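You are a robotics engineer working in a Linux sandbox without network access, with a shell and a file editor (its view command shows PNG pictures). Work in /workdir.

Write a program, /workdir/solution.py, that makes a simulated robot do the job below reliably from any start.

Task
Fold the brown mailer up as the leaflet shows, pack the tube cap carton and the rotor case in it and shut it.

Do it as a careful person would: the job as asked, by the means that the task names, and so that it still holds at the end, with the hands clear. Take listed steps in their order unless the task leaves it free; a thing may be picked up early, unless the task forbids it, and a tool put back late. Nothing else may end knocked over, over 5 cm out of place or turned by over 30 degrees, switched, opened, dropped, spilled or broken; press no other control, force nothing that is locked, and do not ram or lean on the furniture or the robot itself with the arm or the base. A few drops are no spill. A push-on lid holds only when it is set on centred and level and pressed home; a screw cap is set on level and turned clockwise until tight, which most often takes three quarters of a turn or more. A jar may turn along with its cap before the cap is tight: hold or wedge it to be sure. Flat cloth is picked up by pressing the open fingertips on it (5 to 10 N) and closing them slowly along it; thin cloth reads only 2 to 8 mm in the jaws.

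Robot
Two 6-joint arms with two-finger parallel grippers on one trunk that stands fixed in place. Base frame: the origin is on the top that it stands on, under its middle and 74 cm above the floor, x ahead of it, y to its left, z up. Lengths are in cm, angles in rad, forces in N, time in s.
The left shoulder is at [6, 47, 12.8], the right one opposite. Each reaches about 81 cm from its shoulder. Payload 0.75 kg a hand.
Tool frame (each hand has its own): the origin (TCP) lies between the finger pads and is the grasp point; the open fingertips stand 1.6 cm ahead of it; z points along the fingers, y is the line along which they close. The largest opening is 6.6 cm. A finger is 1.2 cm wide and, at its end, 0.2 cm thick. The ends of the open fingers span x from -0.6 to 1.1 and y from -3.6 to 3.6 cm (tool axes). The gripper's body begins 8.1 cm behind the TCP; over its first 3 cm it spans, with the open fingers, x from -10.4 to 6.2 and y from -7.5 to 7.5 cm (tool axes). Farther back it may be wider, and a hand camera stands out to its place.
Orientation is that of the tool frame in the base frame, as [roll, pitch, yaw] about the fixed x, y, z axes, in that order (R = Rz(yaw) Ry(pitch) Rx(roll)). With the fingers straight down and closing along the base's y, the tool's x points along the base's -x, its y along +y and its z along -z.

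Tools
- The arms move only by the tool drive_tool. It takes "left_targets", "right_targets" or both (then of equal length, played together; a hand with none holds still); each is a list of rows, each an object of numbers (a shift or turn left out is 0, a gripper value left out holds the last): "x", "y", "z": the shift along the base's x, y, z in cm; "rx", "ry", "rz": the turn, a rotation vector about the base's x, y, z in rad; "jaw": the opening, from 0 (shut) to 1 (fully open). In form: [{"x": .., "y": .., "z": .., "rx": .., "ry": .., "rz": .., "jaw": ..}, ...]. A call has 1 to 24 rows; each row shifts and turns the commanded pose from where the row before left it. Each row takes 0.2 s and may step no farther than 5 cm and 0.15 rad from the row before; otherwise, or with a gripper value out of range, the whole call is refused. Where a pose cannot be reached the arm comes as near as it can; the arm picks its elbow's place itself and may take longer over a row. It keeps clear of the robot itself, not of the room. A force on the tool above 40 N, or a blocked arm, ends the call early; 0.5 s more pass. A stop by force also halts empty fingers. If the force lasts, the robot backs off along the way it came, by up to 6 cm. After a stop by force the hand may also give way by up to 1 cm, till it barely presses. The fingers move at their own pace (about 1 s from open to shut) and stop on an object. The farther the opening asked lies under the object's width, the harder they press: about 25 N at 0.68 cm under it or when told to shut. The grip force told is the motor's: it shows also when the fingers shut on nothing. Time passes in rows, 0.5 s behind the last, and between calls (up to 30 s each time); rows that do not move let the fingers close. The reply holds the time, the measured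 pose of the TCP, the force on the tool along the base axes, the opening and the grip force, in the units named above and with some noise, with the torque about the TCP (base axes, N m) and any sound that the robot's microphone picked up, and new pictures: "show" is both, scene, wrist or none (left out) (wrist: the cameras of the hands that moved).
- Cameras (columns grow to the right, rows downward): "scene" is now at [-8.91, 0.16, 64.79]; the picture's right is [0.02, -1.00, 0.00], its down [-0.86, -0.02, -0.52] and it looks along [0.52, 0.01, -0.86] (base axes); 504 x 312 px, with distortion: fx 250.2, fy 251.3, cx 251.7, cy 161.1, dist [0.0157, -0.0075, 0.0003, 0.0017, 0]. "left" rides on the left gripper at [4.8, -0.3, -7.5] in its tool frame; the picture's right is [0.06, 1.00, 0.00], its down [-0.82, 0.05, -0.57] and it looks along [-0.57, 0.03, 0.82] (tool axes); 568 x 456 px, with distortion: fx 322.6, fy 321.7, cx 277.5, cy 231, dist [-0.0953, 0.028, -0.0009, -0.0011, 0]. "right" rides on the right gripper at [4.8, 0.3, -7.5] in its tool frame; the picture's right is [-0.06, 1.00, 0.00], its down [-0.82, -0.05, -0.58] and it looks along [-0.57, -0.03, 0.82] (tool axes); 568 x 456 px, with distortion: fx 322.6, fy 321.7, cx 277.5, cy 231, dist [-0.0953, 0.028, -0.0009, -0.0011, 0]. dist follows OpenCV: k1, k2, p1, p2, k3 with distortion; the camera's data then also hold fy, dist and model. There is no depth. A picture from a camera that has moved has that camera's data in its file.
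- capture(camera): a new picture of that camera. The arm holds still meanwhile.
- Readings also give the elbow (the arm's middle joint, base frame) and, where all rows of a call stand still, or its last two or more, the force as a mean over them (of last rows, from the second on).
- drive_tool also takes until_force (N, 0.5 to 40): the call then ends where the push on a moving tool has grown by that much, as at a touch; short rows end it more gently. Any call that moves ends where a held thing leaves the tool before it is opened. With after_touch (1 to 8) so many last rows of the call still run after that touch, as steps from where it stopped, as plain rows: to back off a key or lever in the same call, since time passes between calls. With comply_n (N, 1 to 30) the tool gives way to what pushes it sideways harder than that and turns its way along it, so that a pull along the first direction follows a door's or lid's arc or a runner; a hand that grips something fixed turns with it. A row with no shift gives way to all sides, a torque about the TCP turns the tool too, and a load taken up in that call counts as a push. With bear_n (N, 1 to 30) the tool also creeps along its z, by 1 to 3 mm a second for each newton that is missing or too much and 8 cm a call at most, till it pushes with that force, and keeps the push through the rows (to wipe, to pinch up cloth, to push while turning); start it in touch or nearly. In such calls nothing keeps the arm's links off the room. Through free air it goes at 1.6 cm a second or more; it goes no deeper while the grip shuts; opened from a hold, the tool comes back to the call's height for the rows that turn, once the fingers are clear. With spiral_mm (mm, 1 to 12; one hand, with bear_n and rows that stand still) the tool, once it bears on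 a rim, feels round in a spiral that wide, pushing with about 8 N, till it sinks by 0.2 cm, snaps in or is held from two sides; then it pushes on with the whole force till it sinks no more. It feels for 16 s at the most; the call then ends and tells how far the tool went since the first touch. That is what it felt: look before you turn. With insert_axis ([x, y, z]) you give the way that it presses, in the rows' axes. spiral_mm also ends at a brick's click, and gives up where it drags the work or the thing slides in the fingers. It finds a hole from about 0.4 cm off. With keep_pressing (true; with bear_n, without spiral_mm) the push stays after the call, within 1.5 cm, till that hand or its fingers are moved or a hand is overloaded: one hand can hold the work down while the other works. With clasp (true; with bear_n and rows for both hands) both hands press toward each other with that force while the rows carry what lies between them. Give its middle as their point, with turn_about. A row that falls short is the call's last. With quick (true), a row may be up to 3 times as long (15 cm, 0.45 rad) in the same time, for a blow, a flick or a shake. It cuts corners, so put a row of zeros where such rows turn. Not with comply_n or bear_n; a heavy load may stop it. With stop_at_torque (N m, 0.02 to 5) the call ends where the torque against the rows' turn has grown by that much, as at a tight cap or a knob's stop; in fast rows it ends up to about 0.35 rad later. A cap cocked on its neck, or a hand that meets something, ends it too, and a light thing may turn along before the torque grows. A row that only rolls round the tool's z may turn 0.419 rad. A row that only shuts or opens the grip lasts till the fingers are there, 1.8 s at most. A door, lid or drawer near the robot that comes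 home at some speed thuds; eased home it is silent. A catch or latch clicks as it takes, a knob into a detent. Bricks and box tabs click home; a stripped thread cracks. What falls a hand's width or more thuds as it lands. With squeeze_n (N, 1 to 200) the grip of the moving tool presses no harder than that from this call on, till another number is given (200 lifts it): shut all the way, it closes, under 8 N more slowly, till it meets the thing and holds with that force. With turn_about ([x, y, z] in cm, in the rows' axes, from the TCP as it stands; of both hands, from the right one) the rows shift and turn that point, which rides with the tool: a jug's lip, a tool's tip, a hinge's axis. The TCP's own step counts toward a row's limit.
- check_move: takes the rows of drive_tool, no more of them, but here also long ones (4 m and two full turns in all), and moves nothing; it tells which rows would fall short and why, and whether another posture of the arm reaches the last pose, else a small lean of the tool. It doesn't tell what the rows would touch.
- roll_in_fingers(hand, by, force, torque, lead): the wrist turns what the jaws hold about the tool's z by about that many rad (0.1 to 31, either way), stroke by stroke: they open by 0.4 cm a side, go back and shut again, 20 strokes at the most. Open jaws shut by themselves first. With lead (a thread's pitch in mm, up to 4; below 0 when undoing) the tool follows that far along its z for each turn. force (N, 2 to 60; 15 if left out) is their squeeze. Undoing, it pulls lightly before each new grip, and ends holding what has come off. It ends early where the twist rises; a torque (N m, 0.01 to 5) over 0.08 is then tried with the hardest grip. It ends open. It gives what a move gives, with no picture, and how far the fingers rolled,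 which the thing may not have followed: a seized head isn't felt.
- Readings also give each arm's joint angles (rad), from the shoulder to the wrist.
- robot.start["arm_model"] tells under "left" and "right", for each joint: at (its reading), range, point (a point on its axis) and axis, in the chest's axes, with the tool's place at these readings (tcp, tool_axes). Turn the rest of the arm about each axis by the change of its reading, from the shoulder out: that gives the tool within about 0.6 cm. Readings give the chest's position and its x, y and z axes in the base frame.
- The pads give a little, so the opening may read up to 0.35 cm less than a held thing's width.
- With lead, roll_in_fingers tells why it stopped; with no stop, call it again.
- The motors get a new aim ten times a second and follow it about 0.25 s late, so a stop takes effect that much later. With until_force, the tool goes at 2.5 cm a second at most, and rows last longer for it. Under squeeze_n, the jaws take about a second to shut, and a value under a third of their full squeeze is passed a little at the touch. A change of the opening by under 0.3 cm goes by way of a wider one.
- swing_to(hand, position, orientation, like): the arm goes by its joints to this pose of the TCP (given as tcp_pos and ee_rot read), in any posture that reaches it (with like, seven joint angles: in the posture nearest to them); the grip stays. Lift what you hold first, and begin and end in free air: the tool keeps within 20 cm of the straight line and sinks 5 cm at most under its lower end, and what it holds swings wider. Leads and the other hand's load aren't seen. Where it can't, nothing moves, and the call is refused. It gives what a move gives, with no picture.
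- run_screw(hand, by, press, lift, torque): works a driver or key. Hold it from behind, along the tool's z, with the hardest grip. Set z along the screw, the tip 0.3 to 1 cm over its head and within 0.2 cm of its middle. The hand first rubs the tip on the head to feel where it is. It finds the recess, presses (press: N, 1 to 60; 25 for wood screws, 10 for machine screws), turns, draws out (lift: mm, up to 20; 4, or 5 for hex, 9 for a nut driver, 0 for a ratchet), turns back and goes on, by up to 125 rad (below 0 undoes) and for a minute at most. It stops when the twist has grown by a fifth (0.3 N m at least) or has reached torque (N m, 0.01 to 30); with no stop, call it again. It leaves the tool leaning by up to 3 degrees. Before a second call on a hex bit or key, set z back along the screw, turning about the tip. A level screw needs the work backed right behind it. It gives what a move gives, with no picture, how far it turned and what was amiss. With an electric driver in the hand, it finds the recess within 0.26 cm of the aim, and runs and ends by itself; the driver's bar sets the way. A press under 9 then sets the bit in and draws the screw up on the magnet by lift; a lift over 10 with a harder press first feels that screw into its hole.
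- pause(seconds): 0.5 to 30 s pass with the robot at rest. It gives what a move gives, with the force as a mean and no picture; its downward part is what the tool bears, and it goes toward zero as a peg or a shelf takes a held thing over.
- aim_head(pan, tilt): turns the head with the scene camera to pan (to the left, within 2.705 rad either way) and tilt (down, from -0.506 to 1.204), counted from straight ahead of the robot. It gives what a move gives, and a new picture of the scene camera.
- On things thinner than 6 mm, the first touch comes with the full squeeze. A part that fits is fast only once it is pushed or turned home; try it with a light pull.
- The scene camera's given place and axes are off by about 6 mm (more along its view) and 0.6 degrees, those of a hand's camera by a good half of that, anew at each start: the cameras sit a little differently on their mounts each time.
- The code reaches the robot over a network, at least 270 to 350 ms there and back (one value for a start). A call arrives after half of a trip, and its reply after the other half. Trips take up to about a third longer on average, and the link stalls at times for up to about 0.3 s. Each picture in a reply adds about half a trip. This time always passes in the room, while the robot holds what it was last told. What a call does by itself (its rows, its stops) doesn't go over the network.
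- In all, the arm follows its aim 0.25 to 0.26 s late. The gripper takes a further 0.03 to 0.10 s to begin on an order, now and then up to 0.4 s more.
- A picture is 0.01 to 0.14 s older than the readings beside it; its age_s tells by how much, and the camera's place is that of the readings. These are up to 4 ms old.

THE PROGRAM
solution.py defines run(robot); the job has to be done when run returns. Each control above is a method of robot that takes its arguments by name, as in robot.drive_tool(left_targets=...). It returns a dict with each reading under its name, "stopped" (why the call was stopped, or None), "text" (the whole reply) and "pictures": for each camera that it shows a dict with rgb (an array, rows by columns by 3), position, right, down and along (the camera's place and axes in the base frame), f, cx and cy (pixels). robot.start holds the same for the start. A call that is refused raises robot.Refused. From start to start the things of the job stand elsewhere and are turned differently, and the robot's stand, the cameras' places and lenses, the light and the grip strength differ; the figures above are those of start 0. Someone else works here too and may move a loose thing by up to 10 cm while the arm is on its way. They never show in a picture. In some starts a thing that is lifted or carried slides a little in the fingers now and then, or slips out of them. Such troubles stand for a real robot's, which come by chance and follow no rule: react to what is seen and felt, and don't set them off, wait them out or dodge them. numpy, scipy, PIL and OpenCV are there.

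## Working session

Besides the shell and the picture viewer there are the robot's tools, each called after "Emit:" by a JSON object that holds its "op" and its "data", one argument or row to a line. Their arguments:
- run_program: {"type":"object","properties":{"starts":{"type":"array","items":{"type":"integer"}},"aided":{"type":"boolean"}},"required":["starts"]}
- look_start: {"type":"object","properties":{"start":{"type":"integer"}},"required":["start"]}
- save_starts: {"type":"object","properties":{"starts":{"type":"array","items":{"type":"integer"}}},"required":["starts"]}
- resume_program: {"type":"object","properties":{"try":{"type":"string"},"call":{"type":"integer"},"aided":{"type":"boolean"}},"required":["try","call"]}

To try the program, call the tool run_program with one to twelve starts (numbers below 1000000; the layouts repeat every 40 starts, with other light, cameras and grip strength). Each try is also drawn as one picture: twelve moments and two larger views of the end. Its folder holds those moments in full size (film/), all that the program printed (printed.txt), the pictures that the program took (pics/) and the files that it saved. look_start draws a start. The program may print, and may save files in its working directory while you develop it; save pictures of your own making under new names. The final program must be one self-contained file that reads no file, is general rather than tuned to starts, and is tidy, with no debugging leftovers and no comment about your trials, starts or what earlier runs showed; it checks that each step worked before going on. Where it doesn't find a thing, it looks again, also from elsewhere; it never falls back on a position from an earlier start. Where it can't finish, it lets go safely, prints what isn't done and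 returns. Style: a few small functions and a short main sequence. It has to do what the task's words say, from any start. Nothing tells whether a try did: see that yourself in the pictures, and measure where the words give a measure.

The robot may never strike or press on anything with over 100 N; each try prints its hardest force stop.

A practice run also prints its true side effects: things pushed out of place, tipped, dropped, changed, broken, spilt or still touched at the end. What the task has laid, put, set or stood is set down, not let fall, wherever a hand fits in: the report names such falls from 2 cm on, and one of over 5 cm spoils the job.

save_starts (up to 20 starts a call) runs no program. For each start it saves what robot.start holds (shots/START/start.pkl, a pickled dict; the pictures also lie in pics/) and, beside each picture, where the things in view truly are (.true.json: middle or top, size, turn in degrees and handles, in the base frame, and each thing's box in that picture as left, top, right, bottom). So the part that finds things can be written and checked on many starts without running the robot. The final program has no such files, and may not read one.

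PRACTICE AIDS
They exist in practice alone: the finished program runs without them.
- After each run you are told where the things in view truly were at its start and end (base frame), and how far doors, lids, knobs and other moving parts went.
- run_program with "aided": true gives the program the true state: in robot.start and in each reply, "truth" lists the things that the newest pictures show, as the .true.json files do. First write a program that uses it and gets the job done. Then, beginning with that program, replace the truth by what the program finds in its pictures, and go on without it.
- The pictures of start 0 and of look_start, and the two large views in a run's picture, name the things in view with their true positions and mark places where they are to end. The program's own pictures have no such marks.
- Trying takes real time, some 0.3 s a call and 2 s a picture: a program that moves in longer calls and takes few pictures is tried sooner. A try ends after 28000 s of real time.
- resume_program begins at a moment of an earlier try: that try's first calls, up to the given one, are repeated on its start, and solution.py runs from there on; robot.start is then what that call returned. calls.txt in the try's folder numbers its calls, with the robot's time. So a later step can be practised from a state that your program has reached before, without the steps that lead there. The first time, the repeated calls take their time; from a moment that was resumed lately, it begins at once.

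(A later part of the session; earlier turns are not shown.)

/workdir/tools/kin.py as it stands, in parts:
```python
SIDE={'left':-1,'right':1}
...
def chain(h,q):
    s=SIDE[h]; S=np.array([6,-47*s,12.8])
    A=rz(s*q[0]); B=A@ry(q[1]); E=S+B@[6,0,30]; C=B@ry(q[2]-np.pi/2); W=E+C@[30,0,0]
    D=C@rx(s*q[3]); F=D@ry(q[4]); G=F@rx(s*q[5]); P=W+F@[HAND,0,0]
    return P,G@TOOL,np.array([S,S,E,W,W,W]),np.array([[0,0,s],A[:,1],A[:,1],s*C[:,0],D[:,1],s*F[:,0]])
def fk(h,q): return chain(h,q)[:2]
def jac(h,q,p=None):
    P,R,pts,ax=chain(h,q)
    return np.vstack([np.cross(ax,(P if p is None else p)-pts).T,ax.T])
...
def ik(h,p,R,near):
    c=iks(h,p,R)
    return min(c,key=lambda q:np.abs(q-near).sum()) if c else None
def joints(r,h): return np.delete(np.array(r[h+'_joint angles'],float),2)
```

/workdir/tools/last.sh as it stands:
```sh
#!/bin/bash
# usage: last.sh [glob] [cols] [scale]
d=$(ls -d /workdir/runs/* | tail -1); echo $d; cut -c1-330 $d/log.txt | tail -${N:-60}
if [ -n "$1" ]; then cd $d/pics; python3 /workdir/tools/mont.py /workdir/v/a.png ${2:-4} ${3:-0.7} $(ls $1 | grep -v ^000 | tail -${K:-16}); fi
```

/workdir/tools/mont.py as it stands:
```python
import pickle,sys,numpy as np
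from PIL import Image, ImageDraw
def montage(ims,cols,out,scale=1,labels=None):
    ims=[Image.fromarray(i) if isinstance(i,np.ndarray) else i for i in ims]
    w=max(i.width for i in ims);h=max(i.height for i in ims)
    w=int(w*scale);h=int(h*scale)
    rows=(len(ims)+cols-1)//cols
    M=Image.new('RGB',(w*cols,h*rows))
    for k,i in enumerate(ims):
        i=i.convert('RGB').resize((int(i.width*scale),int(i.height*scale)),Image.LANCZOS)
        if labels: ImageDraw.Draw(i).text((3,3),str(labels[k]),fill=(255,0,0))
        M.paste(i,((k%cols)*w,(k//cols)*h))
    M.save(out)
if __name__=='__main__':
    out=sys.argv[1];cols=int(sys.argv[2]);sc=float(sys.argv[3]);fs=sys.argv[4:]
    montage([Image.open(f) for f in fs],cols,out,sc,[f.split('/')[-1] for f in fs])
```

Emit:
{"op": "run_program", "data": {
  "starts": [37],
  "aided": true
}}

```text
start 37: the program ran to its end; ended at 55 s after 24 calls; force stops 0; side effects: mailer is still touched; picture: runs/016_start37/film.png
truly, at the start (base frame, cm): brown mailer middle [22.7, 2.4, 0.2], turned 95.0 degrees; tube cap carton middle [18.8, 30.3, 0.9], turned 23.0 degrees; brown mailer inside top [22.3, 2.3, 0.3], turned 95.0 degrees; rotor case middle [18.2, -29.6, 0.9], turned 30.0 degrees; brown mailer left wall top middle [24.0, -12.2, 0.2], turned to -0.0 degrees (shut 90.0, open 0.0); brown mailer left outer wall middle [23.7, -8.9, 0.2], turned to -0.0 degrees (shut 90.0, open 0.0); brown mailer left inner wall middle [24.3, -15.3, 0.2], turned to -0.0 degrees (shut 90.0, open 0.0); brown mailer left front ear middle [31.6, -7.1, 0.2], turned to -0.0 degrees (shut 90.0, open 0.0); brown mailer left back ear middle [15.7, -8.6, 0.2], turned to 0.0 degrees (shut 90.0, open 0.0);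 brown mailer front wall middle [30.7, 3.1, 0.2], turned to 0.0 degrees (shut 90.0, open 0.0); brown mailer right front ear middle [29.7, 13.3, 0.2], turned to -0.0 degrees (shut 90.0, open 0.0); brown mailer back wall middle [14.6, 1.6, 0.2], turned to -0.0 degrees (shut 90.0, open 0.0); brown mailer right outer wall middle [21.7, 13.6, 0.2], turned to -0.0 degrees (shut 90.0, open 0.0); brown mailer right wall top middle [21.4, 16.9, 0.2], turned to -0.0 degrees (shut 90.0, open 0.0); brown mailer right inner wall middle [21.1, 20.1, 0.2], turned to -0.0 degrees (shut 90.0, open 0.0); brown mailer left lid wing middle [7.6, -8.4, 0.2], turned to 0.0 degrees (shut 90.0, open 0.0)
truly, at the end (base frame, cm): brown mailer middle [22.7, 2.3, 0.2], turned 95.0 degrees; tube cap carton middle [18.8, 30.3, 0.9], turned 23.0 degrees; brown mailer inside top [22.3, 2.2, 0.3], turned 95.0 degrees; rotor case middle [18.2, -29.6, 0.9], turned 30.0 degrees; brown mailer back wall middle [14.6, 1.6, 0.2], turned to 0.0 degrees (shut 90.0, open 0.0); brown mailer front wall middle [30.7, 3.0, 0.2], turned to 0.0 degrees (shut 90.0, open 0.0); brown mailer left front ear middle [31.5, -7.3, 0.2], turned to 0.0 degrees (shut 90.0, open 0.0); brown mailer right outer wall middle [21.7, 13.5, 0.2], turned to 0.1 degrees (shut 90.0, open 0.0); brown mailer right back ear middle [13.9, 11.8, 0.2], turned to 0.0 degrees (shut 90.0, open 0.0); brown mailer left outer wall middle [23.7, -9.0, 0.2], turned to 0.0 degrees (shut 90.0, open 0.0); brown mailer left back ear middle [15.6, -8.6, 0.2], turned to 0.0 degrees (shut 90.0, open 0.0); brown mailer right front ear middle [29.7, 13.1, 0.2], turned to 0.0 degrees (shut 90.0, open 0.0); brown mailer right wall top middle [21.4, 16.8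, 0.2], turned to -0.0 degrees (shut 90.0, open 0.0); brown mailer lid middle [6.7, 0.9, 0.2], turned to -0.0 degrees (shut 90.0, open 0.0); brown mailer left wall top middle [23.9, -12.3, 0.2], turned to -0.0 degrees (shut 90.0, open 0.0); brown mailer right lid wing middle [5.9, 10.2, 0.2], turned to 0.0 degrees (shut 90.0, open 0.0)
truly, parts that move: brown mailer left wall top turns from 90 (shut) to 0 (open) degrees: -0 at the start, -0 to -0 on the way, -0 at the end; brown mailer left outer wall turns from 90 (shut) to 0 (open) degrees: -0 at the start, -0 to -0 on the way, 0 at the end; brown mailer left inner wall turns from 90 (shut) to 0 (open) degrees: -0 at the start, -0 to -0 on the way, -0 at the end; brown mailer left front ear turns from 90 (shut) to 0 (open) degrees: -0 at the start, -0 to -0 on the way, 0 at the end; brown mailer left back ear turns from 90 (shut) to 0 (open) degrees: 0 at the start, 0 to 0 on the way, 0 at the end; brown mailer front wall turns from 90 (shut) to 0 (open) degrees: 0 at the start, 0 to 0.3 on the way, 0 at the end; brown mailer right front ear turns from 90 (shut) to 0 (open) degrees: -0 at the start, -0 to -0 on the way, 0 at the end; brown mailer back wall turns from 90 (shut) to 0 (open) degrees: -0 at the start, -0 to -0 on the way, 0 at the end
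```

```bash
cd /workdir && K=20 tools/last.sh '*.png' 5 0.55
```

```text
/workdir/runs/016_start37
8 l to [-1.5 -0.   9. ] err [-0.06 -0.02  0.09] F [-1.9, 4.5, 0.4] w 3.3 
10 l to [-1.5 -0.   1.5] err [-0.1   0.07  0.1 ] F [-0.3, -0.1, 2.5] w 3.3 
11 l to [-1.5  0.   0.3] err [-0.08 -0.24  0.56] F [-1.1, 4.8, 12.2] w 3.3 
13 l to [-2.54  1.48 -1.65] err [ 0.93 -1.59  2.48] F [2.6, -3.9, 20.8] w 3.3 
18 r to [12. -3.  6.] err [-0.11 -0.   -0.07] F [-7.8, -8.3, 0.1] w 3.3 
21 r to [11.7  -3.   -0.15] err [0.25 0.14 0.39] F [2.1, 1.2, 2.4] w 3.3 
23 r to [ 9.8 -3.  -0.1] err [ 1.24 -0.53  0.18] F [12.8, 10.0, -0.7] w 3.36 
  TRUTH#1 base [22.7, 2.2, 0.2] yaw 95.0 tilt 0  
25 r to [ 9.8  -3.    0.22] err [ 1.2  -0.6   0.06] F [5.7, 5.5, -2.4] w 3.33 
  TRUTH#2 base [22.7, 2.2, 0.2] yaw 95.0 tilt 0  
27 r to [ 9.76 -3.    0.55] err [-0.1   0.04  0.03] F [0.5, -0.2, -3.4] w 3.3 
  TRUTH#3 base [22.7, 2.2, 0.2] yaw 95.0 tilt 0  
29 r to [ 9.71 -3.    0.87] err [-0.02  0.08 -0.07] F [4.1, 5.1, -2.7] w 3.3 
  TRUTH#4 base [22.7, 2.2, 0.2] yaw 95.0 tilt 0  
32 r to [ 9.53 -3.    1.49] err [-0.1  -0.04 -0.32] F [7.0, 7.4, -2.5] w 3.3 
  TRUTH#5 base [22.7, 2.2, 0.2] yaw 95.0 tilt 0  
34 r to [ 7.56 -3.    4.06] err [-0.   -0.04 -0.17] F [7.9, 9.5, -0.8] w 3.3 
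  TRUTH#6 base [22.7, 2.2, 0.2] yaw 95.0 tilt 0  
36 r to [ 9.18 -3.    5.63] err [-0.07  0.03 -0.02] F [-8.4, -7.6, 0.0] w 3.3 
  TRUTH#7 base [22.7, 2.2, 0.2] yaw 95.0 tilt 0  
39 r to [11.27 -3.    2.12] err [ 0.03 -0.01 -0.32] F [-4.1, -4.0, 0.2] w 3.3 
41 r to [ 6.8  -3.    4.41] err [-0.17  0.06 -0.04] F [7.3, 8.0, -1.3] w 3.3 
  TRUTH#8 base [22.7, 2.2, 0.2] yaw 95.0 tilt 0  
43 r to [ 8.84 -3.    2.99] err [ 0.   -0.08  0.08] F [-7.6, -7.1, -1.0] w 3.3 
  TRUTH#9 base [22.7, 2.2, 0.2] yaw 95.0 tilt 0  
45 r to [ 5.16 -3.    4.7 ] err [-0.03 -0.03 -0.05] F [7.3, 8.8, -2.3] w 3.3 
  TRUTH#10 base [22.7, 2.2, 0.2] yaw 95.0 tilt 0  
47 r to [ 7.56 -3.    4.06] err [-0.    0.02  0.06] F [-6.6, -6.9, 1.0] w 3.3 
  TRUTH#11 base [22.7, 2.2, 0.2] yaw 95.0 tilt 0  
49 r to [ 4.33 -3.    4.63] err [-0.05 -0.   -0.05] F [6.9, 7.9, -1.3] w 3.3 
  TRUTH#12 base [22.7, 2.3, 0.2] yaw 95.0 tilt 0  
51 r to [ 6.8  -3.    4.41] err [ 0.07 -0.02  0.04] F [-6.3, -6.6, -0.5] w 3.3 
  TRUTH#13 base [22.7, 2.3, 0.2] yaw 95.0 tilt 0  
53 r to [ 3.52 -3.    4.41] err [-0.06  0.07 -0.09] F [6.5, 8.7, -1.5] w 3.3 
  TRUTH#14 base [22.7, 2.3, 0.2] yaw 95.0 tilt 0  
54 r to [ 5.99 -3.    4.63] err [-0.03  0.06 -0.03] F [-6.1, -7.2, -0.2] w 3.3 
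  TRUTH#15 base [22.7, 2.3, 0.2] yaw 95.0 tilt 0  
```

View /workdir/v/a.png

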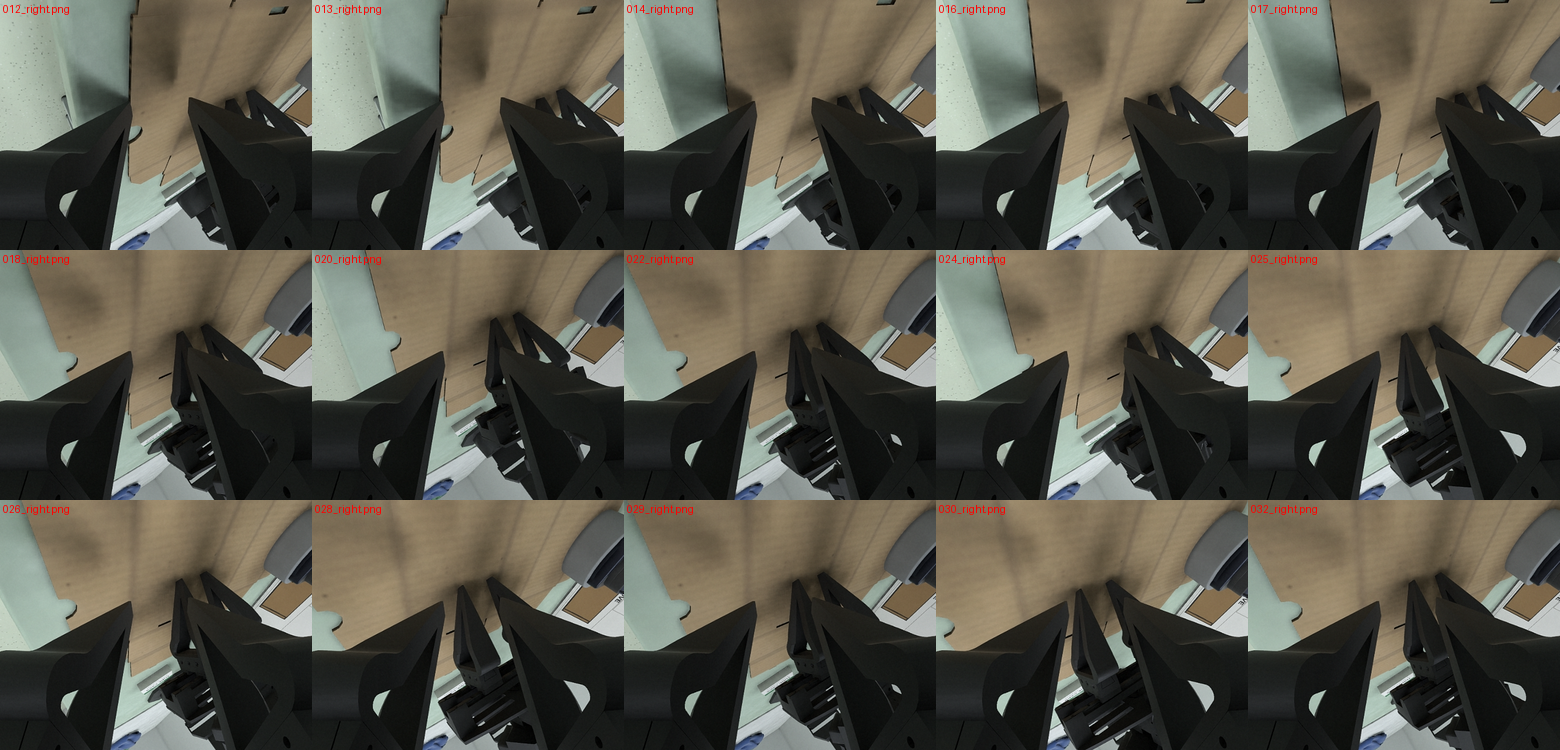

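```bash
cd /workdir && cat > tools/base3.py <<'E'
import numpy as np, pickle, time, re
from scipy.spatial.transform import Rotation as Rot
np.set_printoptions(precision=2,suppress=True,linewidth=200)
LOG=open('log.txt','w')
def log(*a): print(*a,file=LOG,flush=True)
U,V,Z=np.eye(3)
def unit(v):
    v=np.array(v,float); return v/np.linalg.norm(v)
def frame(z,y=None,x=None):
    z=unit(z)
    x=unit(np.cross(y,z)) if y is not None else unit(x-z*(x@z))
    return np.column_stack([x,np.cross(z,x),z])
DOWN=frame([0,0,-1],y=[0,1,0])
def rot(ax,deg): return Rot.from_rotvec(unit(ax)*np.radians(deg)).as_matrix()
def rv(R): return Rot.from_matrix(R).as_rotvec()
def lean(lu,lv,y): return frame([-np.tan(np.radians(lu)),-np.tan(np.radians(lv)),-1],y=y)
def cs(a): return np.cos(np.radians(a)),np.sin(np.radians(a))
def extra(r):
    return ' | '.join(l for l in r['text'].split('\n') if not re.match(r'(t:|left_|right_|chest|head pan|left joints|right joints|stops so far)',l))
def tr(r,n=0):
    T={t['name'].replace('brown mailer','').strip() or 'base':t for t in r['truth']}
    m=T.get('base')
    s=f"base {m['centre']} yaw {m['yaw']} tilt {m['tilt']} " if m else ''
    log(f'  TRUTH#{n}',s,' '.join(''.join(w[0] for w in k.split())+f"={t['now']:.0f}" for k,t in sorted(T.items()) if 'now' in t and abs(t['now'])>0.5))
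    return T
def mailer(r):
    m=[t for t in r['truth'] if t['name']=='brown mailer'][0]
    R=rot([0,0,1],m['yaw']-90); c=np.array(m['centre'])*[1,1,0]
    return c,R
E
cat tools/kin.py >> tools/base3.py; cat >> tools/base3.py <<'E'
KP=np.array([215,265,227,30,37,30.])
STICK=np.array([1.67,3.45,7.8,2.49,3.11,2.71])/1000
def gravity(h,q):
    P,R,pts,ax=chain(h,q);W=pts[3]
    def t(p): return -np.cross(ax,p-pts)[:,2]/100
    return 6.63*t(pts[2])*[1,1,0,0,0,0]+12*t(W)*[1,1,1,0,0,0]+t(W+91*R[:,2]-7.85*R[:,0])-t(W)
def lead(h,q,way):
    g=gravity(h,q)
    return (-g*[0,2.66,2.44,7.56,2.52,0]+way*abs(g)*[0,1.45,0,0,0,0])/1000+way*STICK
def jtip(h,q,tip):
    p,R=fk(h,q);return jac(h,q,p+R@tip)[:3]
DQ37={'left':np.radians([0.63,0.74,-0.48,-2.33,0.12,1.02]),'right':np.radians([0.85,0.48,-0.06,-2.71,-0.32,0.26])}
TIP=np.array([0,0,1.6])
class Bot:
    def __init__(s,robot,dq):
        s.r=robot; s.last=robot.start; s.n=0; s.dq=dq; s.c=np.zeros(3); s.M=np.eye(3)
        s.cmd={};s.q={};s.way={h:np.zeros(6) for h in SIDE};s.F={h:np.zeros(3) for h in SIDE};s.tip={h:TIP for h in SIDE};s.w={h:6.6 for h in SIDE}
    def read(s,h):
        return np.array(s.last[h+'_tcp_pos'],float),Rot.from_euler('xyz',s.last[h+'_ee_rot']).as_matrix()
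    def qnow(s,h):
        q=joints(s.last,h);p,R=s.read(h)
        for i in range(2):
            P,Q=fk(h,q);J=jac(h,q)*np.array([1,1,1,20,20,20])[:,None]
            q=q+np.linalg.solve(J.T@J+np.eye(6),J.T@np.r_[p-P,20*rv(R@Q.T)])
        return q+s.dq[h]
    def at(s,h,q=None):
        p,R=fk(h,s.q[h] if q is None else q);return s.M.T@(p+R@s.tip[h]-s.c),s.M.T@R
    def now(s,h): return s.at(h,s.qnow(h))[0]
    def felt(s,h):
        q=s.qnow(h);J=jtip(h,q,s.tip[h]).T/100/(KP*STICK)[:,None]
        return s.M.T@np.linalg.lstsq(J,(s.q[h]-q)/STICK,rcond=None)[0]+s.F[h]
    def swing(s,h,p,R):
        q=ik(h,p,R,np.array([1,0,1.5,0,1,0]))
        P,Q=fk(h,q-s.dq[h])
        s.last=s.r.swing_to(hand=h,position=list(map(float,P)),orientation=list(map(float,Rot.from_matrix(Q).as_euler('xyz'))),like=list(map(float,np.insert(q,2,0))))
        s.cmd[h]=(P,Q);s.q[h]=q
    def solve(s,h,p,R,near):
        R=s.M@R;return ik(h,s.c+s.M@p-R@s.tip[h],R,near)
    def path(s,h,pts,R=None,F=None,step=1.):
        pts=np.array(pts,float).reshape(-1,3);q=s.q[h];p0,R0=s.at(h);F0=s.F[h];out=[]
        Rs=np.broadcast_to(R0 if R is None else R,(len(pts),3,3));Fs=np.broadcast_to(np.zeros(3) if F is None else F,pts.shape)
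        for p,R,F in zip(pts,Rs,Fs):
            w=rv(R@R0.T);n=1+int(max(np.linalg.norm(p-p0)/step,np.linalg.norm(w)/.1,np.linalg.norm(F-F0)/5))
            for k in np.arange(1,n+1)/n:
                q1=s.solve(h,p0+(p-p0)*k,Rot.from_rotvec(w*k).as_matrix()@R0,q)
                if q1 is None or abs(q1-q).max()>0.8: raise RuntimeError(f'unreachable {h} {p} {q} {q1}')
                q=q1;out.append((q,F0+(F-F0)*k))
            p0,R0,F0=p,R,F
        return out
    def mv(s,h,pts,R=None,F=None,step=1.,**kw): return s.play({h:s.path(h,pts,R,F,step)},**kw)
    def jv(s,h,p,R,tip=TIP,near=None,**kw):
        s.tip[h]=np.array(tip,float);q0=s.q[h];q=s.solve(h,np.array(p,float),R,q0 if near is None else near)
        if q is None: raise RuntimeError(f'unreachable {h} {p}')
        n=30;F=[fk(h,q0+(q-q0)*k/n) for k in range(n+1)]
        n=1+int(n*max(max(np.linalg.norm(b[0]-a[0])/3.2,np.linalg.norm(rv(b[1]@a[1].T))/.11) for a,b in zip(F,F[1:])))
        return s.play({h:[(q0+(q-q0)*k/n,np.zeros(3)) for k in range(1,n+1)]},**kw)
    def play(s,paths,w=None,tail=1,show=None,**kw):
        n=max(len(v) for v in paths.values())+tail;rows={};states={}
        for h,qs in paths.items():
            qs=list(qs)+[qs[-1]]*(n-len(qs));q0=s.q[h];way=s.way[h];p0,R0=s.cmd[h];rows[h]=[];states[h]=[]
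            for q,F in qs:
                way=np.clip(way+(q-q0)/0.002,-1,1);q0=q
                p,R=fk(h,q-s.dq[h]+lead(h,q,way)+jtip(h,q,s.tip[h]).T@s.M@F/100/KP);d=p-p0;t=rv(R@R0.T)
                k=min(1,4.95/(np.linalg.norm(d)+1e-9),0.149/(np.linalg.norm(t)+1e-9))
                p0,R0=p0+k*d,Rot.from_rotvec(k*t).as_matrix()@R0
                rows[h].append(dict(zip(('x','y','z','rx','ry','rz'),map(float,k*np.r_[d,t]))));states[h].append((q,F,way,(p0,R0)))
            if w is not None:
                ws=np.interp(np.arange(n),np.linspace(0,max(n-tail-1,1),np.size(w)),np.ravel(w));s.w[h]=ws[-1]
                for r,x in zip(rows[h],ws): r['jaw']=float(np.clip(x/6.6,0,1))
        msg=''
        for i in range(0,n,24):
            if show and i+24>=n: kw['show']=show
            s.last=s.r.drive_tool(**{h+'_targets':rows[h][i:i+24] for h in rows},**kw)
            msg+=extra(s.last)
            if s.last['stopped'] or 'short' in msg:
                for h in paths: s.cmd[h]=s.read(h);s.q[h]=s.qnow(h);s.way[h]=np.zeros(6);s.F[h]=np.zeros(3)
                break
            for h in paths: s.q[h],s.F[h],s.way[h],s.cmd[h]=states[h][min(i+24,n)-1]
        for h in paths:
            p=s.at(h,paths[h][-1][0])[0]
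            log(f"{s.last['t']:.0f} {h[0]} to",p,'err',s.now(h)-p,'push',s.felt(h).round(1),'w',s.last[h+'_grip_width'],msg[:200])
        if s.last.get('pictures'): s.keep(s.last)
        return s.last
    def jaw(s,h,w,n=5,**kw): return s.play({h:[(s.q[h],s.F[h])]},w=w,tail=n,**kw)
    def keep(s,r):
        s.n+=1
        pickle.dump((r,{h:s.qnow(h) for h in SIDE}),open(f'snap{s.n:02d}.pkl','wb'))
        if 'truth' in r: s.T=tr(r,s.n)
    def snap(s,cam='scene'):
        r=s.r.capture(camera=cam); s.keep(r)
        return r
    def up(s,h,dz=8,d=(0,0,0),**kw):
        p=s.at(h)[0];return s.mv(h,[p,p+[0,0,dz]+np.array(d)],step=2.5,**kw)
    def touch(s,h,p,F=4):
        s.mv(h,[np.array(p)+Z*1.2],step=2.5,tail=0);s.mv(h,p,F=-F*Z,step=.4)
        return s.now(h)
    def hold(s,h,p,R,w,F=18):
        tip=TIP+[min((-.6,.6),key=lambda x:R[2,0]*x),0,0]
        s.jv(h,np.array(p)+9*Z,R,tip,w=w);p=s.touch(h,p);s.mv(h,p,F=-F*Z)
def begin(robot,dq=DQ37):
    b=Bot(robot,dq)
    r=robot.start if any(t['name']=='brown mailer' for t in robot.start.get('truth',[])) else robot.capture(camera='scene')
    b.swing('left',[25,30,20],DOWN);b.swing('right',[25,-30,20],DOWN)
    b.c,b.M=mailer(r)
    return b
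def low(R,w):
    return min((np.array([x,y,1.6]) for x in (-.6,.6) for y in (-w/2,w/2)),key=lambda t:(R@t)[2]+1e-3*t[0])
E
cat tools/base3.py - > solution.py <<'E'
def run(robot):
    b=begin(robot)
    b.hold('left',[-1.5,0,.3],lean(0,35,U),3.3)
    R=lean(30,-10,-U);v=-4;h='right'
    b.jv(h,[12,v,6],R,low(R,3.3),w=3.3)
    p=b.touch(h,[11.8,v,0]);z0=p[2]
    b.mv(h,[11,v,z0],F=[-4,0,-2],step=.3)
    b.mv(h,[11,v,z0],F=[-9,0,-1],show='wrist')
    r0=b.now(h)[0]-5.16
    arc=lambda a,r=r0:np.array([5.16+r*cs(a)[0],v,z0+r*cs(a)[1]])
    f=lambda a:-9*np.array([cs(a)[0],0,cs(a)[1]])
    for a in (3,6,10,20):
        b.mv(h,arc(a),F=f(a),step=.1,show='wrist')
    A=range(25,61,5);b.mv(h,[arc(k) for k in A],F=[f(k) for k in A],show='wrist')
    b.mv(h,[arc(60),arc(55,7)],show='wrist')
    b.mv(h,[arc(30,7),arc(20,6.5)])
    for a in (70,90,100,110):
        b.mv(h,[arc(k,4.8) for k in range(a-(50 if a==70 else 30),a+1,10)],show='wrist')
        b.mv(h,[arc(k,4.8) for k in (a-10,a-20,a-30)],show='wrist')
E
```

```text
(no output)
```

Emit:
{"op": "run_program", "data": {
  "starts": [37],
  "aided": true
}}

```text
start 37: the program ran to its end; ended at 56 s after 26 calls; force stops 0; side effects: mailer is still touched; picture: runs/017_start37/film.png
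truly, at the start (base frame, cm): brown mailer middle [22.7, 2.4, 0.2], turned 95.0 degrees; tube cap carton middle [18.8, 30.3, 0.9], turned 23.0 degrees; brown mailer inside top [22.3, 2.3, 0.3], turned 95.0 degrees; rotor case middle [18.2, -29.6, 0.9], turned 30.0 degrees; brown mailer left wall top middle [24.0, -12.2, 0.2], turned to -0.0 degrees (shut 90.0, open 0.0); brown mailer left outer wall middle [23.7, -8.9, 0.2], turned to -0.0 degrees (shut 90.0, open 0.0); brown mailer left inner wall middle [24.3, -15.3, 0.2], turned to -0.0 degrees (shut 90.0, open 0.0); brown mailer left front ear middle [31.6, -7.1, 0.2], turned to -0.0 degrees (shut 90.0, open 0.0); brown mailer left back ear middle [15.7, -8.6, 0.2], turned to 0.0 degrees (shut 90.0, open 0.0); brown mailer front wall middle [30.7, 3.1, 0.2], turned to 0.0 degrees (shut 90.0, open 0.0); brown mailer right front ear middle [29.7, 13.3, 0.2], turned to -0.0 degrees (shut 90.0, open 0.0); brown mailer back wall middle [14.6, 1.6, 0.2], turned to -0.0 degrees (shut 90.0, open 0.0); brown mailer right outer wall middle [21.7, 13.6, 0.2], turned to -0.0 degrees (shut 90.0, open 0.0); brown mailer right wall top middle [21.4, 16.9, 0.2], turned to -0.0 degrees (shut 90.0, open 0.0); brown mailer right inner wall middle [21.1, 20.1, 0.2], turned to -0.0 degrees (shut 90.0, open 0.0); brown mailer left lid wing middle [7.6, -8.4, 0.2], turned to 0.0 degrees (shut 90.0, open 0.0)
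truly, at the end (base frame, cm): brown mailer middle [22.3, 2.6, 0.2], turned 94.0 degrees; tube cap carton middle [18.8, 30.3, 0.9], turned 23.0 degrees; brown mailer inside top [21.9, 2.5, 0.3], turned 94.0 degrees; rotor case middle [18.2, -29.6, 0.9], turned 30.0 degrees; brown mailer back wall middle [14.2, 2.0, 0.2], turned to 0.0 degrees (shut 90.0, open 0.0); brown mailer front wall middle [30.3, 3.2, 0.2], turned to 0.0 degrees (shut 90.0, open 0.0); brown mailer left front ear middle [31.0, -7.1, 0.2], turned to 0.0 degrees (shut 90.0, open 0.0); brown mailer right outer wall middle [21.4, 13.8, 0.2], turned to 0.4 degrees (shut 90.0, open 0.0); brown mailer right back ear middle [13.6, 12.2, 0.2], turned to 0.0 degrees (shut 90.0, open 0.0); brown mailer left outer wall middle [23.1, -8.7, 0.2], turned to 0.0 degrees (shut 90.0, open 0.0); brown mailer left back ear middle [15.1, -8.2, 0.2], turned to 0.1 degrees (shut 90.0, open 0.0); brown mailer right front ear middle [29.4, 13.4, 0.2], turned to 0.0 degrees (shut 90.0, open 0.0); brown mailer right wall top middle [21.2, 17.1, 0.2], turned to -0.0 degrees (shut 90.0, open 0.0); brown mailer left wall top middle [23.4, -12.0, 0.2], turned to -0.0 degrees (shut 90.0, open 0.0); brown mailer lid middle [6.3, 1.4, 0.2], turned to -0.0 degrees (shut 90.0, open 0.0); brown mailer left inner wall middle [23.6, -15.2, 0.2], turned to -0.0 degrees (shut 90.0, open 0.0)
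truly, parts that move: brown mailer left wall top turns from 90 (shut) to 0 (open) degrees: -0 at the start, -0 to -0 on the way, -0 at the end; brown mailer left outer wall turns from 90 (shut) to 0 (open) degrees: -0 at the start, -0 to 0.1 on the way, 0 at the end; brown mailer left inner wall turns from 90 (shut) to 0 (open) degrees: -0 at the start, -0 to -0 on the way, -0 at the end; brown mailer left front ear turns from 90 (shut) to 0 (open) degrees: -0 at the start, -0 to -0 on the way, 0 at the end; brown mailer left back ear turns from 90 (shut) to 0 (open) degrees: 0 at the start, 0 to 0.1 on the way, 0.1 at the end; brown mailer front wall turns from 90 (shut) to 0 (open) degrees: 0 at the start, 0 to 0.1 on the way, 0 at the end; brown mailer right front ear turns from 90 (shut) to 0 (open) degrees: -0 at the start, -0 to -0 on the way, 0 at the end; brown mailer back wall turns from 90 (shut) to 0 (open) degrees: -0 at the start, -0 to 0.1 on the way, 0 at the end
```

```bash
cd /workdir && K=15 tools/last.sh '*.png' 5 0.55
```

```text
/workdir/runs/017_start37
8 l to [-1.5 -0.   9.3] err [-0.02 -0.07  0.06] push [ 0.3  0.8 -0.5] w 3.3 
10 l to [-1.5 -0.   1.5] err [-0.11  0.06  0.16] push [ 1.  -3.2 -4.1] w 3.3 
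12 l to [-1.5 -0.   0.3] err [-0.22  0.09  0.21] push [ 1.1 -4.4 -8.7] w 3.3 
13 l to [-1.72  0.09  0.51] err [-0.08  0.27 -0.02] push [ -0.3  -6.4 -21.1] w 3.3 
18 r to [12. -4.  6.] err [-0.06 -0.02 -0.08] push [-1.1 -0.9 -0.8] w 3.3 
19 r to [11.8 -4.   1.2] err [ 0.03 -0.   -0.33] push [2.1 1.1 1.9] w 3.3 
21 r to [11.8 -4.   0. ] err [-0.06 -0.12 -0.  ] push [ 0.   0.5 -4.5] w 3.17 
22 r to [11. -4. -0.] err [-0.07 -0.3   0.06] push [-5.   0.7 -6.9] w 3.3 
24 r to [11. -4. -0.] err [-0.36 -0.44  0.2 ] push [-8.7  2.  -8.6] w 3.36 
  TRUTH#1 base [22.4, 2.6, 0.2] yaw 95.0 tilt 0  
26 r to [10.63 -4.    0.29] err [-1.96  0.57  0.11] push [-0.3 -1.   1.6] w 3.3 
  TRUTH#2 base [22.3, 2.5, 0.2] yaw 94.0 tilt 0  
28 r to [10.61 -4.    0.57] err [-2.05  0.41 -0.06] push [ 0.3 -0.4  1.1] w 3.3 
  TRUTH#3 base [22.3, 2.5, 0.2] yaw 94.0 tilt 0  
30 r to [10.56 -4.    0.95] err [-1.96  0.4  -0.  ] push [ 1.   0.6 -0. ] w 3.3 
  TRUTH#4 base [22.3, 2.5, 0.2] yaw 94.0 tilt 0  
33 r to [10.31 -4.    1.87] err [-1.71  0.32 -0.44] push [ 0.4 -0.1 -0. ] w 3.3 
  TRUTH#5 base [22.3, 2.5, 0.2] yaw 94.0 tilt 0  
36 r to [ 7.9  -4.    4.74] err [-0.91 -0.18 -1.14] push [ 1.1  0.4 -0.2] w 3.3 
  TRUTH#6 base [22.3, 2.5, 0.2] yaw 94.0 tilt 0  
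38 r to [ 9.18 -4.    5.73] err [-0.09 -0.05 -0.01] push [-0.5 -0.4 -0.6] w 3.3 
  TRUTH#7 base [22.3, 2.5, 0.2] yaw 94.0 tilt 0  
40 r to [11.27 -4.    2.22] err [ 0.04 -0.07 -0.09] push [-0.7 -0.3  0. ] w 3.3 
43 r to [ 6.8  -4.    4.51] err [-0.1  -0.1  -0.14] push [-0.7 -0.7 -0.5] w 3.3 
  TRUTH#8 base [22.3, 2.5, 0.2] yaw 94.0 tilt 0  
44 r to [ 8.84 -4.    3.08] err [ 0.01 -0.03  0.12] push [0.5 0.8 0.2] w 3.3 
  TRUTH#9 base [22.3, 2.6, 0.2] yaw 94.0 tilt 0  
47 r to [ 5.16 -4.    4.8 ] err [-0.05  0.12 -0.08] push [1.4 0.2 2.1] w 3.3 
  TRUTH#10 base [22.3, 2.6, 0.2] yaw 94.0 tilt 0  
49 r to [ 7.56 -4.    4.16] err [ 0.07 -0.    0.11] push [ 0.5  0.8 -0.1] w 3.3 
  TRUTH#11 base [22.3, 2.6, 0.2] yaw 94.0 tilt 0  
51 r to [ 4.33 -4.    4.73] err [-0.1   0.12 -0.14] push [ 1.  -0.5  1.6] w 3.3 
  TRUTH#12 base [22.3, 2.6, 0.2] yaw 94.0 tilt 0  
52 r to [ 6.8  -4.    4.51] err [-0.09  0.09 -0.  ] push [ 0.  -0.8  1. ] w 3.3 
  TRUTH#13 base [22.3, 2.6, 0.2] yaw 94.0 tilt 0  
54 r to [ 3.52 -4.    4.51] err [-0.12  0.06 -0.08] push [1.1 0.  1.7] w 3.3 
  TRUTH#14 base [22.3, 2.6, 0.2] yaw 94.0 tilt 0  
56 r to [ 5.99 -4.    4.73] err [-0.05  0.04  0.02] push [0.6 0.2 0.6] w 3.3 
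  TRUTH#15 base [22.3, 2.6, 0.2] yaw 94.0 tilt 0  
```

```bash
cd /workdir && cat tools/base3.py - > solution.py <<'E'
def trial(b,h,e,n,ln,N,lift=0.8):
    # e edge point, n outward normal
    s=-SIDE[h]
    y=-n if abs(n[0])>.5 else -n
    R=lean(ln*n[0],ln*n[1],y);tip=np.array([0,-3.3/2,1.6])
    global log;old=log;log=lambda *a:None
    b.jv(h,e+n*.8+2*Z,R,tip,w=3.3)
    p=b.touch(h,e+n*.6,F=3);z0=p[2]
    b.mv(h,e+z0*Z,F=-n*N*.5-Z,step=.3,tail=0)
    b.mv(h,e+z0*Z,F=-n*N);p1=b.now(h);f1=b.felt(h)
    b.mv(h,e+(z0+lift/2)*Z,F=-n*N,step=.1);p2=b.now(h);f2=b.felt(h)
    b.mv(h,e+(z0+lift)*Z,F=-n*N,step=.1,show='wrist');p3=b.now(h);f3=b.felt(h)
    r=b.last
    b.mv(h,[e+n*.8+2*Z]);log=old
    log('lean',ln,'N',N,'z0',z0.round(2),p1-e,f1.round(0),p2-e,f2.round(0),p3-e,f3.round(0));tr(r)
    log=lambda *a:None
    b.mv(h,[e-n*1.5+2*Z]);b.mv(h,e-n*1.5+.3*Z,F=-3*Z);b.mv(h,[e-n*1.5+2*Z])
    r=b.snap();b.c,b.M=mailer(r);log=old;tr(r)
def run(robot):
    b=begin(robot)
    b.hold('left',[0,-2,.3],lean(0,40,U),6.6,F=25)
    for ln,N in ((8,4),(8,8),(20,8),(30,8),(45,4),(45,8),(55,4)):
        trial(b,'right',np.array([2.,-20.5,0]),-V,ln,N)
    b.up('right')
    for ln,N in ((8,5),(8,10),(18,10),(35,12)):
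        trial(b,'right',np.array([11,-5,0.]),U,ln,N)
E
```

```text
(no output)
```

Emit:
{"op": "run_program", "data": {
  "starts": [37],
  "aided": true
}}

```text
start 37: the program crashed; ended at 193 s after 127 calls; force stops 0; side effects: mailer is still touched; picture: runs/018_start37/film.png
truly, at the start (base frame, cm): brown mailer middle [22.7, 2.4, 0.2], turned 95.0 degrees; tube cap carton middle [18.8, 30.3, 0.9], turned 23.0 degrees; brown mailer inside top [22.3, 2.3, 0.3], turned 95.0 degrees; rotor case middle [18.2, -29.6, 0.9], turned 30.0 degrees; brown mailer left wall top middle [24.0, -12.2, 0.2], turned to -0.0 degrees (shut 90.0, open 0.0); brown mailer left outer wall middle [23.7, -8.9, 0.2], turned to -0.0 degrees (shut 90.0, open 0.0); brown mailer left inner wall middle [24.3, -15.3, 0.2], turned to -0.0 degrees (shut 90.0, open 0.0); brown mailer left front ear middle [31.6, -7.1, 0.2], turned to -0.0 degrees (shut 90.0, open 0.0); brown mailer left back ear middle [15.7, -8.6, 0.2], turned to 0.0 degrees (shut 90.0, open 0.0); brown mailer front wall middle [30.7, 3.1, 0.2], turned to 0.0 degrees (shut 90.0, open 0.0); brown mailer right front ear middle [29.7, 13.3, 0.2], turned to -0.0 degrees (shut 90.0, open 0.0); brown mailer back wall middle [14.6, 1.6, 0.2], turned to -0.0 degrees (shut 90.0, open 0.0); brown mailer right outer wall middle [21.7, 13.6, 0.2], turned to -0.0 degrees (shut 90.0, open 0.0); brown mailer right wall top middle [21.4, 16.9, 0.2], turned to -0.0 degrees (shut 90.0, open 0.0); brown mailer right inner wall middle [21.1, 20.1, 0.2], turned to -0.0 degrees (shut 90.0, open 0.0); brown mailer left lid wing middle [7.6, -8.4, 0.2], turned to 0.0 degrees (shut 90.0, open 0.0)
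truly, at the end (base frame, cm): brown mailer middle [22.1, 2.5, 0.2], turned 93.0 degrees; tube cap carton middle [18.8, 30.3, 0.9], turned 23.0 degrees; brown mailer inside top [21.7, 2.4, 0.3], turned 93.0 degrees; rotor case middle [18.2, -29.6, 0.9], turned 30.0 degrees; brown mailer front wall middle [30.1, 2.9, 0.2], turned to 0.0 degrees (shut 90.0, open 0.0); brown mailer left front ear middle [30.6, -7.3, 0.2], turned to 0.1 degrees (shut 90.0, open 0.0); brown mailer back wall middle [14.0, 2.0, 0.2], turned to 0.1 degrees (shut 90.0, open 0.0); brown mailer left outer wall middle [22.7, -8.8, 0.2], turned to 0.0 degrees (shut 90.0, open 0.0); brown mailer left back ear middle [14.7, -8.2, 0.2], turned to 0.1 degrees (shut 90.0, open 0.0); brown mailer right outer wall middle [21.5, 13.7, 0.2], turned to 0.2 degrees (shut 90.0, open 0.0); brown mailer left wall top middle [22.9, -12.1, 0.2], turned to -0.1 degrees (shut 90.0, open 0.0); brown mailer right back ear middle [13.6, 12.2, 0.2], turned to 0.1 degrees (shut 90.0, open 0.0); brown mailer right front ear middle [29.5, 13.1, 0.2], turned to 0.1 degrees (shut 90.0, open 0.0); brown mailer right wall top middle [21.3, 17.0, 0.2], turned to -0.0 degrees (shut 90.0, open 0.0); brown mailer lid middle [6.1, 1.6, 0.2], turned to -0.0 degrees (shut 90.0, open 0.0); brown mailer left inner wall middle [23.1, -15.3, 0.2], turned to 0.1 degrees (shut 90.0, open 0.0)
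truly, parts that move: brown mailer left wall top turns from 90 (shut) to 0 (open) degrees: -0 at the start, -0.1 to 2.7 on the way, -0.1 at the end; brown mailer left outer wall turns from 90 (shut) to 0 (open) degrees: -0 at the start, -0 to 2.4 on the way, 0 at the end; brown mailer left inner wall turns from 90 (shut) to 0 (open) degrees: -0 at the start, -0.1 to 2.8 on the way, 0.1 at the end; brown mailer left front ear turns from 90 (shut) to 0 (open) degrees: -0 at the start, -0 to 0.1 on the way, 0.1 at the end; brown mailer left back ear turns from 90 (shut) to 0 (open) degrees: 0 at the start, 0 to 0.1 on the way, 0.1 at the end; brown mailer front wall turns from 90 (shut) to 0 (open) degrees: 0 at the start, 0 to 6.8 on the way, 0 at the end; brown mailer right front ear turns from 90 (shut) to 0 (open) degrees: -0 at the start, -0 to 0.1 on the way, 0.1 at the end; brown mailer back wall turns from 90 (shut) to 0 (open) degrees: -0 at the start, -0 to 0.1 on the way, 0.1 at the end
Traceback (most recent call last):
  File "solution.py", line 195, in run
    trial(b,'right',np.array([11,-5,0.]),U,ln,N)
    ~~~~~^^^^^^^^^^^^^^^^^^^^^^^^^^^^^^^^^^^^^^^
  File "solution.py", line 176, in trial
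    b.jv(h,e+n*.8+2*Z,R,tip,w=3.3)
    ~~~~^^^^^^^^^^^^^^^^^^^^^^^^^^
  File "solution.py", line 115, in jv
    if q is None: raise RuntimeError(f'unreachable {h} {p}')
                  ^^^^^^^^^^^^^^^^^^^^^^^^^^^^^^^^^^^^^^^^^^
RuntimeError: unreachable right [11.8 -5.   2. ]
```

```bash
cd /workdir && K=15 tools/last.sh '*right.png' 5 0.55
```

```text
/workdir/runs/018_start37
8 l to [ 0.  -2.   9.3] err [-0.11 -0.02 -0.12] push [-0.4  2.6  3.1] w 6.59 
10 l to [ 0.  -2.   1.5] err [-0.02  0.09  0.03] push [-0.5 -6.7  1.1] w 6.59 
12 l to [ 0.  -2.   0.3] err [-0.19  0.04  0.23] push [ 0.7  0.9 -7.4] w 6.59 
14 l to [-0.19 -1.96  0.53] err [-0.06  0.27 -0.02] push [ -0.1 -11.2 -25.7] w 6.59 
lean 8 N 4 z0 -0.06 [ 0.05 -0.03 -0.04] [ 0.  3. -1.] [ 0.07 -0.04  0.14] [-0.  3.  3.] [ 0.11 -0.    0.53] [-1.  2.  3.]
  TRUTH#0 base [22.6, 2.5, 0.2] yaw 96.0 tilt 0  low=2 lwt=1
  TRUTH#0 base [22.6, 2.5, 0.2] yaw 96.0 tilt 0  
lean 8 N 8 z0 -0.07 [-0.04  0.01 -0.04] [ 1.  7. -3.] [ 0.07 -0.    0.03] [-1.  4.  3.] [0.1  0.01 0.37] [-1.  4.  5.]
  TRUTH#0 base [22.6, 2.6, 0.2] yaw 96.0 tilt 0  low=2
  TRUTH#0 base [22.6, 2.7, 0.2] yaw 96.0 tilt 0  
lean 20 N 8 z0 -0.02 [ 0.14 -0.1   0.03] [ 0.  8. -8.] [ 0.19 -0.11  0.14] [-2.  5. -2.] [ 0.24 -0.11  0.61] [-2.  5. -4.]
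  TRUTH#0 base [22.7, 2.7, 0.2] yaw 96.0 tilt 0  low=2 lwt=1
  TRUTH#0 base [22.7, 2.7, 0.2] yaw 96.0 tilt 0  
lean 30 N 8 z0 -0.01 [ 0.16 -0.09  0.09] [ 0. 11. -8.] [ 0.19 -0.08  0.2 ] [-1.  7. -7.] [ 0.19 -0.09  0.74] [ -2.   7. -11.]
  TRUTH#0 base [22.7, 2.7, 0.2] yaw 96.0 tilt 0  liw=2 low=1 lwt=2
  TRUTH#0 base [22.7, 2.7, 0.2] yaw 96.0 tilt 0  
lean 45 N 4 z0 0.06 [ 0.22 -0.13  0.09] [-0. 10. -8.] [ 0.23 -0.1   0.46] [-1.  8. -7.] [ 0.24 -0.08  0.81] [-1.  7. -6.]
  TRUTH#0 base [22.7, 2.8, 0.2] yaw 96.0 tilt 0  liw=1 low=2 lwt=1
  TRUTH#0 base [22.7, 2.8, 0.2] yaw 96.0 tilt 0  
lean 45 N 8 z0 0.05 [ 0.11 -0.15  0.13] [  0.  16. -12.] [ 0.1  -0.18  0.32] [ -1.  15. -12.] [ 0.13 -0.13  0.8 ] [ -0.  14. -11.]
  TRUTH#0 base [22.7, 2.8, 0.2] yaw 96.0 tilt 0  liw=3 lwt=3
  TRUTH#0 base [22.7, 2.8, 0.2] yaw 96.0 tilt 0  
lean 55 N 4 z0 0.05 [ 0.3  -0.22  0.11] [ -1.  13. -10.] [ 0.31 -0.2   0.29] [-2.  9. -6.] [ 0.3  -0.17  0.74] [-2.  8. -5.]
  TRUTH#0 base [22.7, 2.8, 0.2] yaw 96.0 tilt 0  liw=2 low=1 lwt=2
  TRUTH#0 base [22.7, 2.8, 0.2] yaw 96.0 tilt 0  
138 r to [  2. -19.  10.] err [-0.17  0.12 -0.22] push [-2.  -7.1  3.2] w 3.3 
lean 8 N 5 z0 -0.11 [-0.06 -0.07 -0.08] [-4.  1. -1.] [-0.15 -0.15  0.27] [-2.  1. -1.] [-0.2  -0.18  0.46] [-2.  1.  0.]
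  TRUTH#0 base [22.6, 2.7, 0.2] yaw 96.0 tilt 0  fw=5
  TRUTH#0 base [22.6, 2.7, 0.2] yaw 96.0 tilt 0  
lean 8 N 10 z0 -0.1 [-0.53 -0.53 -0.01] [-6.  1. -8.] [-0.55 -0.57  0.5 ] [-5.  3. -7.] [-0.56 -0.56  0.65] [-5.  2. -5.]
  TRUTH#0 base [22.3, 2.6, 0.2] yaw 94.0 tilt 0  fw=7
  TRUTH#0 base [22.3, 2.6, 0.2] yaw 94.0 tilt 0  
lean 18 N 10 z0 -0.09 [-0.28 -0.4  -0.01] [ -9.  -1. -11.] [-2.34  0.8   0.76] [ 0.  0. -1.] [-2.47  0.79  0.94] [1. 0. 1.]
  TRUTH#0 base [22.1, 2.5, 0.2] yaw 93.0 tilt 0  
  TRUTH#0 base [22.1, 2.5, 0.2] yaw 93.0 tilt 0  
```

```bash
cd /workdir
cat tools/base3.py - > solution.py <<'E'
def run(robot):
    b=begin(robot)
    b.hold('left',[-1.5,0,.3],lean(0,40,U),3.3)
    R=lean(8,0,-U);v=-5;h='right'
    b.jv(h,[12,v,6],R,[0,-2.2,1.6],w=4.4)
    p=b.touch(h,[11.6,v,0],3);z0=p[2]
    b.mv(h,[11,v,z0],F=[-2.5,0,-1],step=.3,tail=0)
    b.mv(h,[11,v,z0],F=[-5,0,0],show='wrist')
    r0=b.now(h)[0]-5.16
    arc=lambda a,r=r0:np.array([5.16+r*cs(a)[0],v,z0+r*cs(a)[1]])
    f=lambda a:-5*np.array([cs(a)[0],0,cs(a)[1]])
    for a in (10,20,30,40,50):
        A=range(a-8,a+1,2);b.mv(h,[arc(k) for k in A],F=[f(k) for k in A],show='wrist')
    b.mv(h,[arc(50),arc(45,7)],show='wrist')
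    b.mv(h,[arc(30,7),arc(15,6.5)])
    for a in (70,90,100,110):
        b.mv(h,[arc(k,4.8) for k in range(a-(50 if a==70 else 30),a+1,10)],show='wrist')
        b.mv(h,[arc(k,4.8) for k in (a-10,a-20,a-30,a-40)],show='wrist')
    robot.pause(seconds=30);b.snap(h)
E
```

```text
(no output)
```

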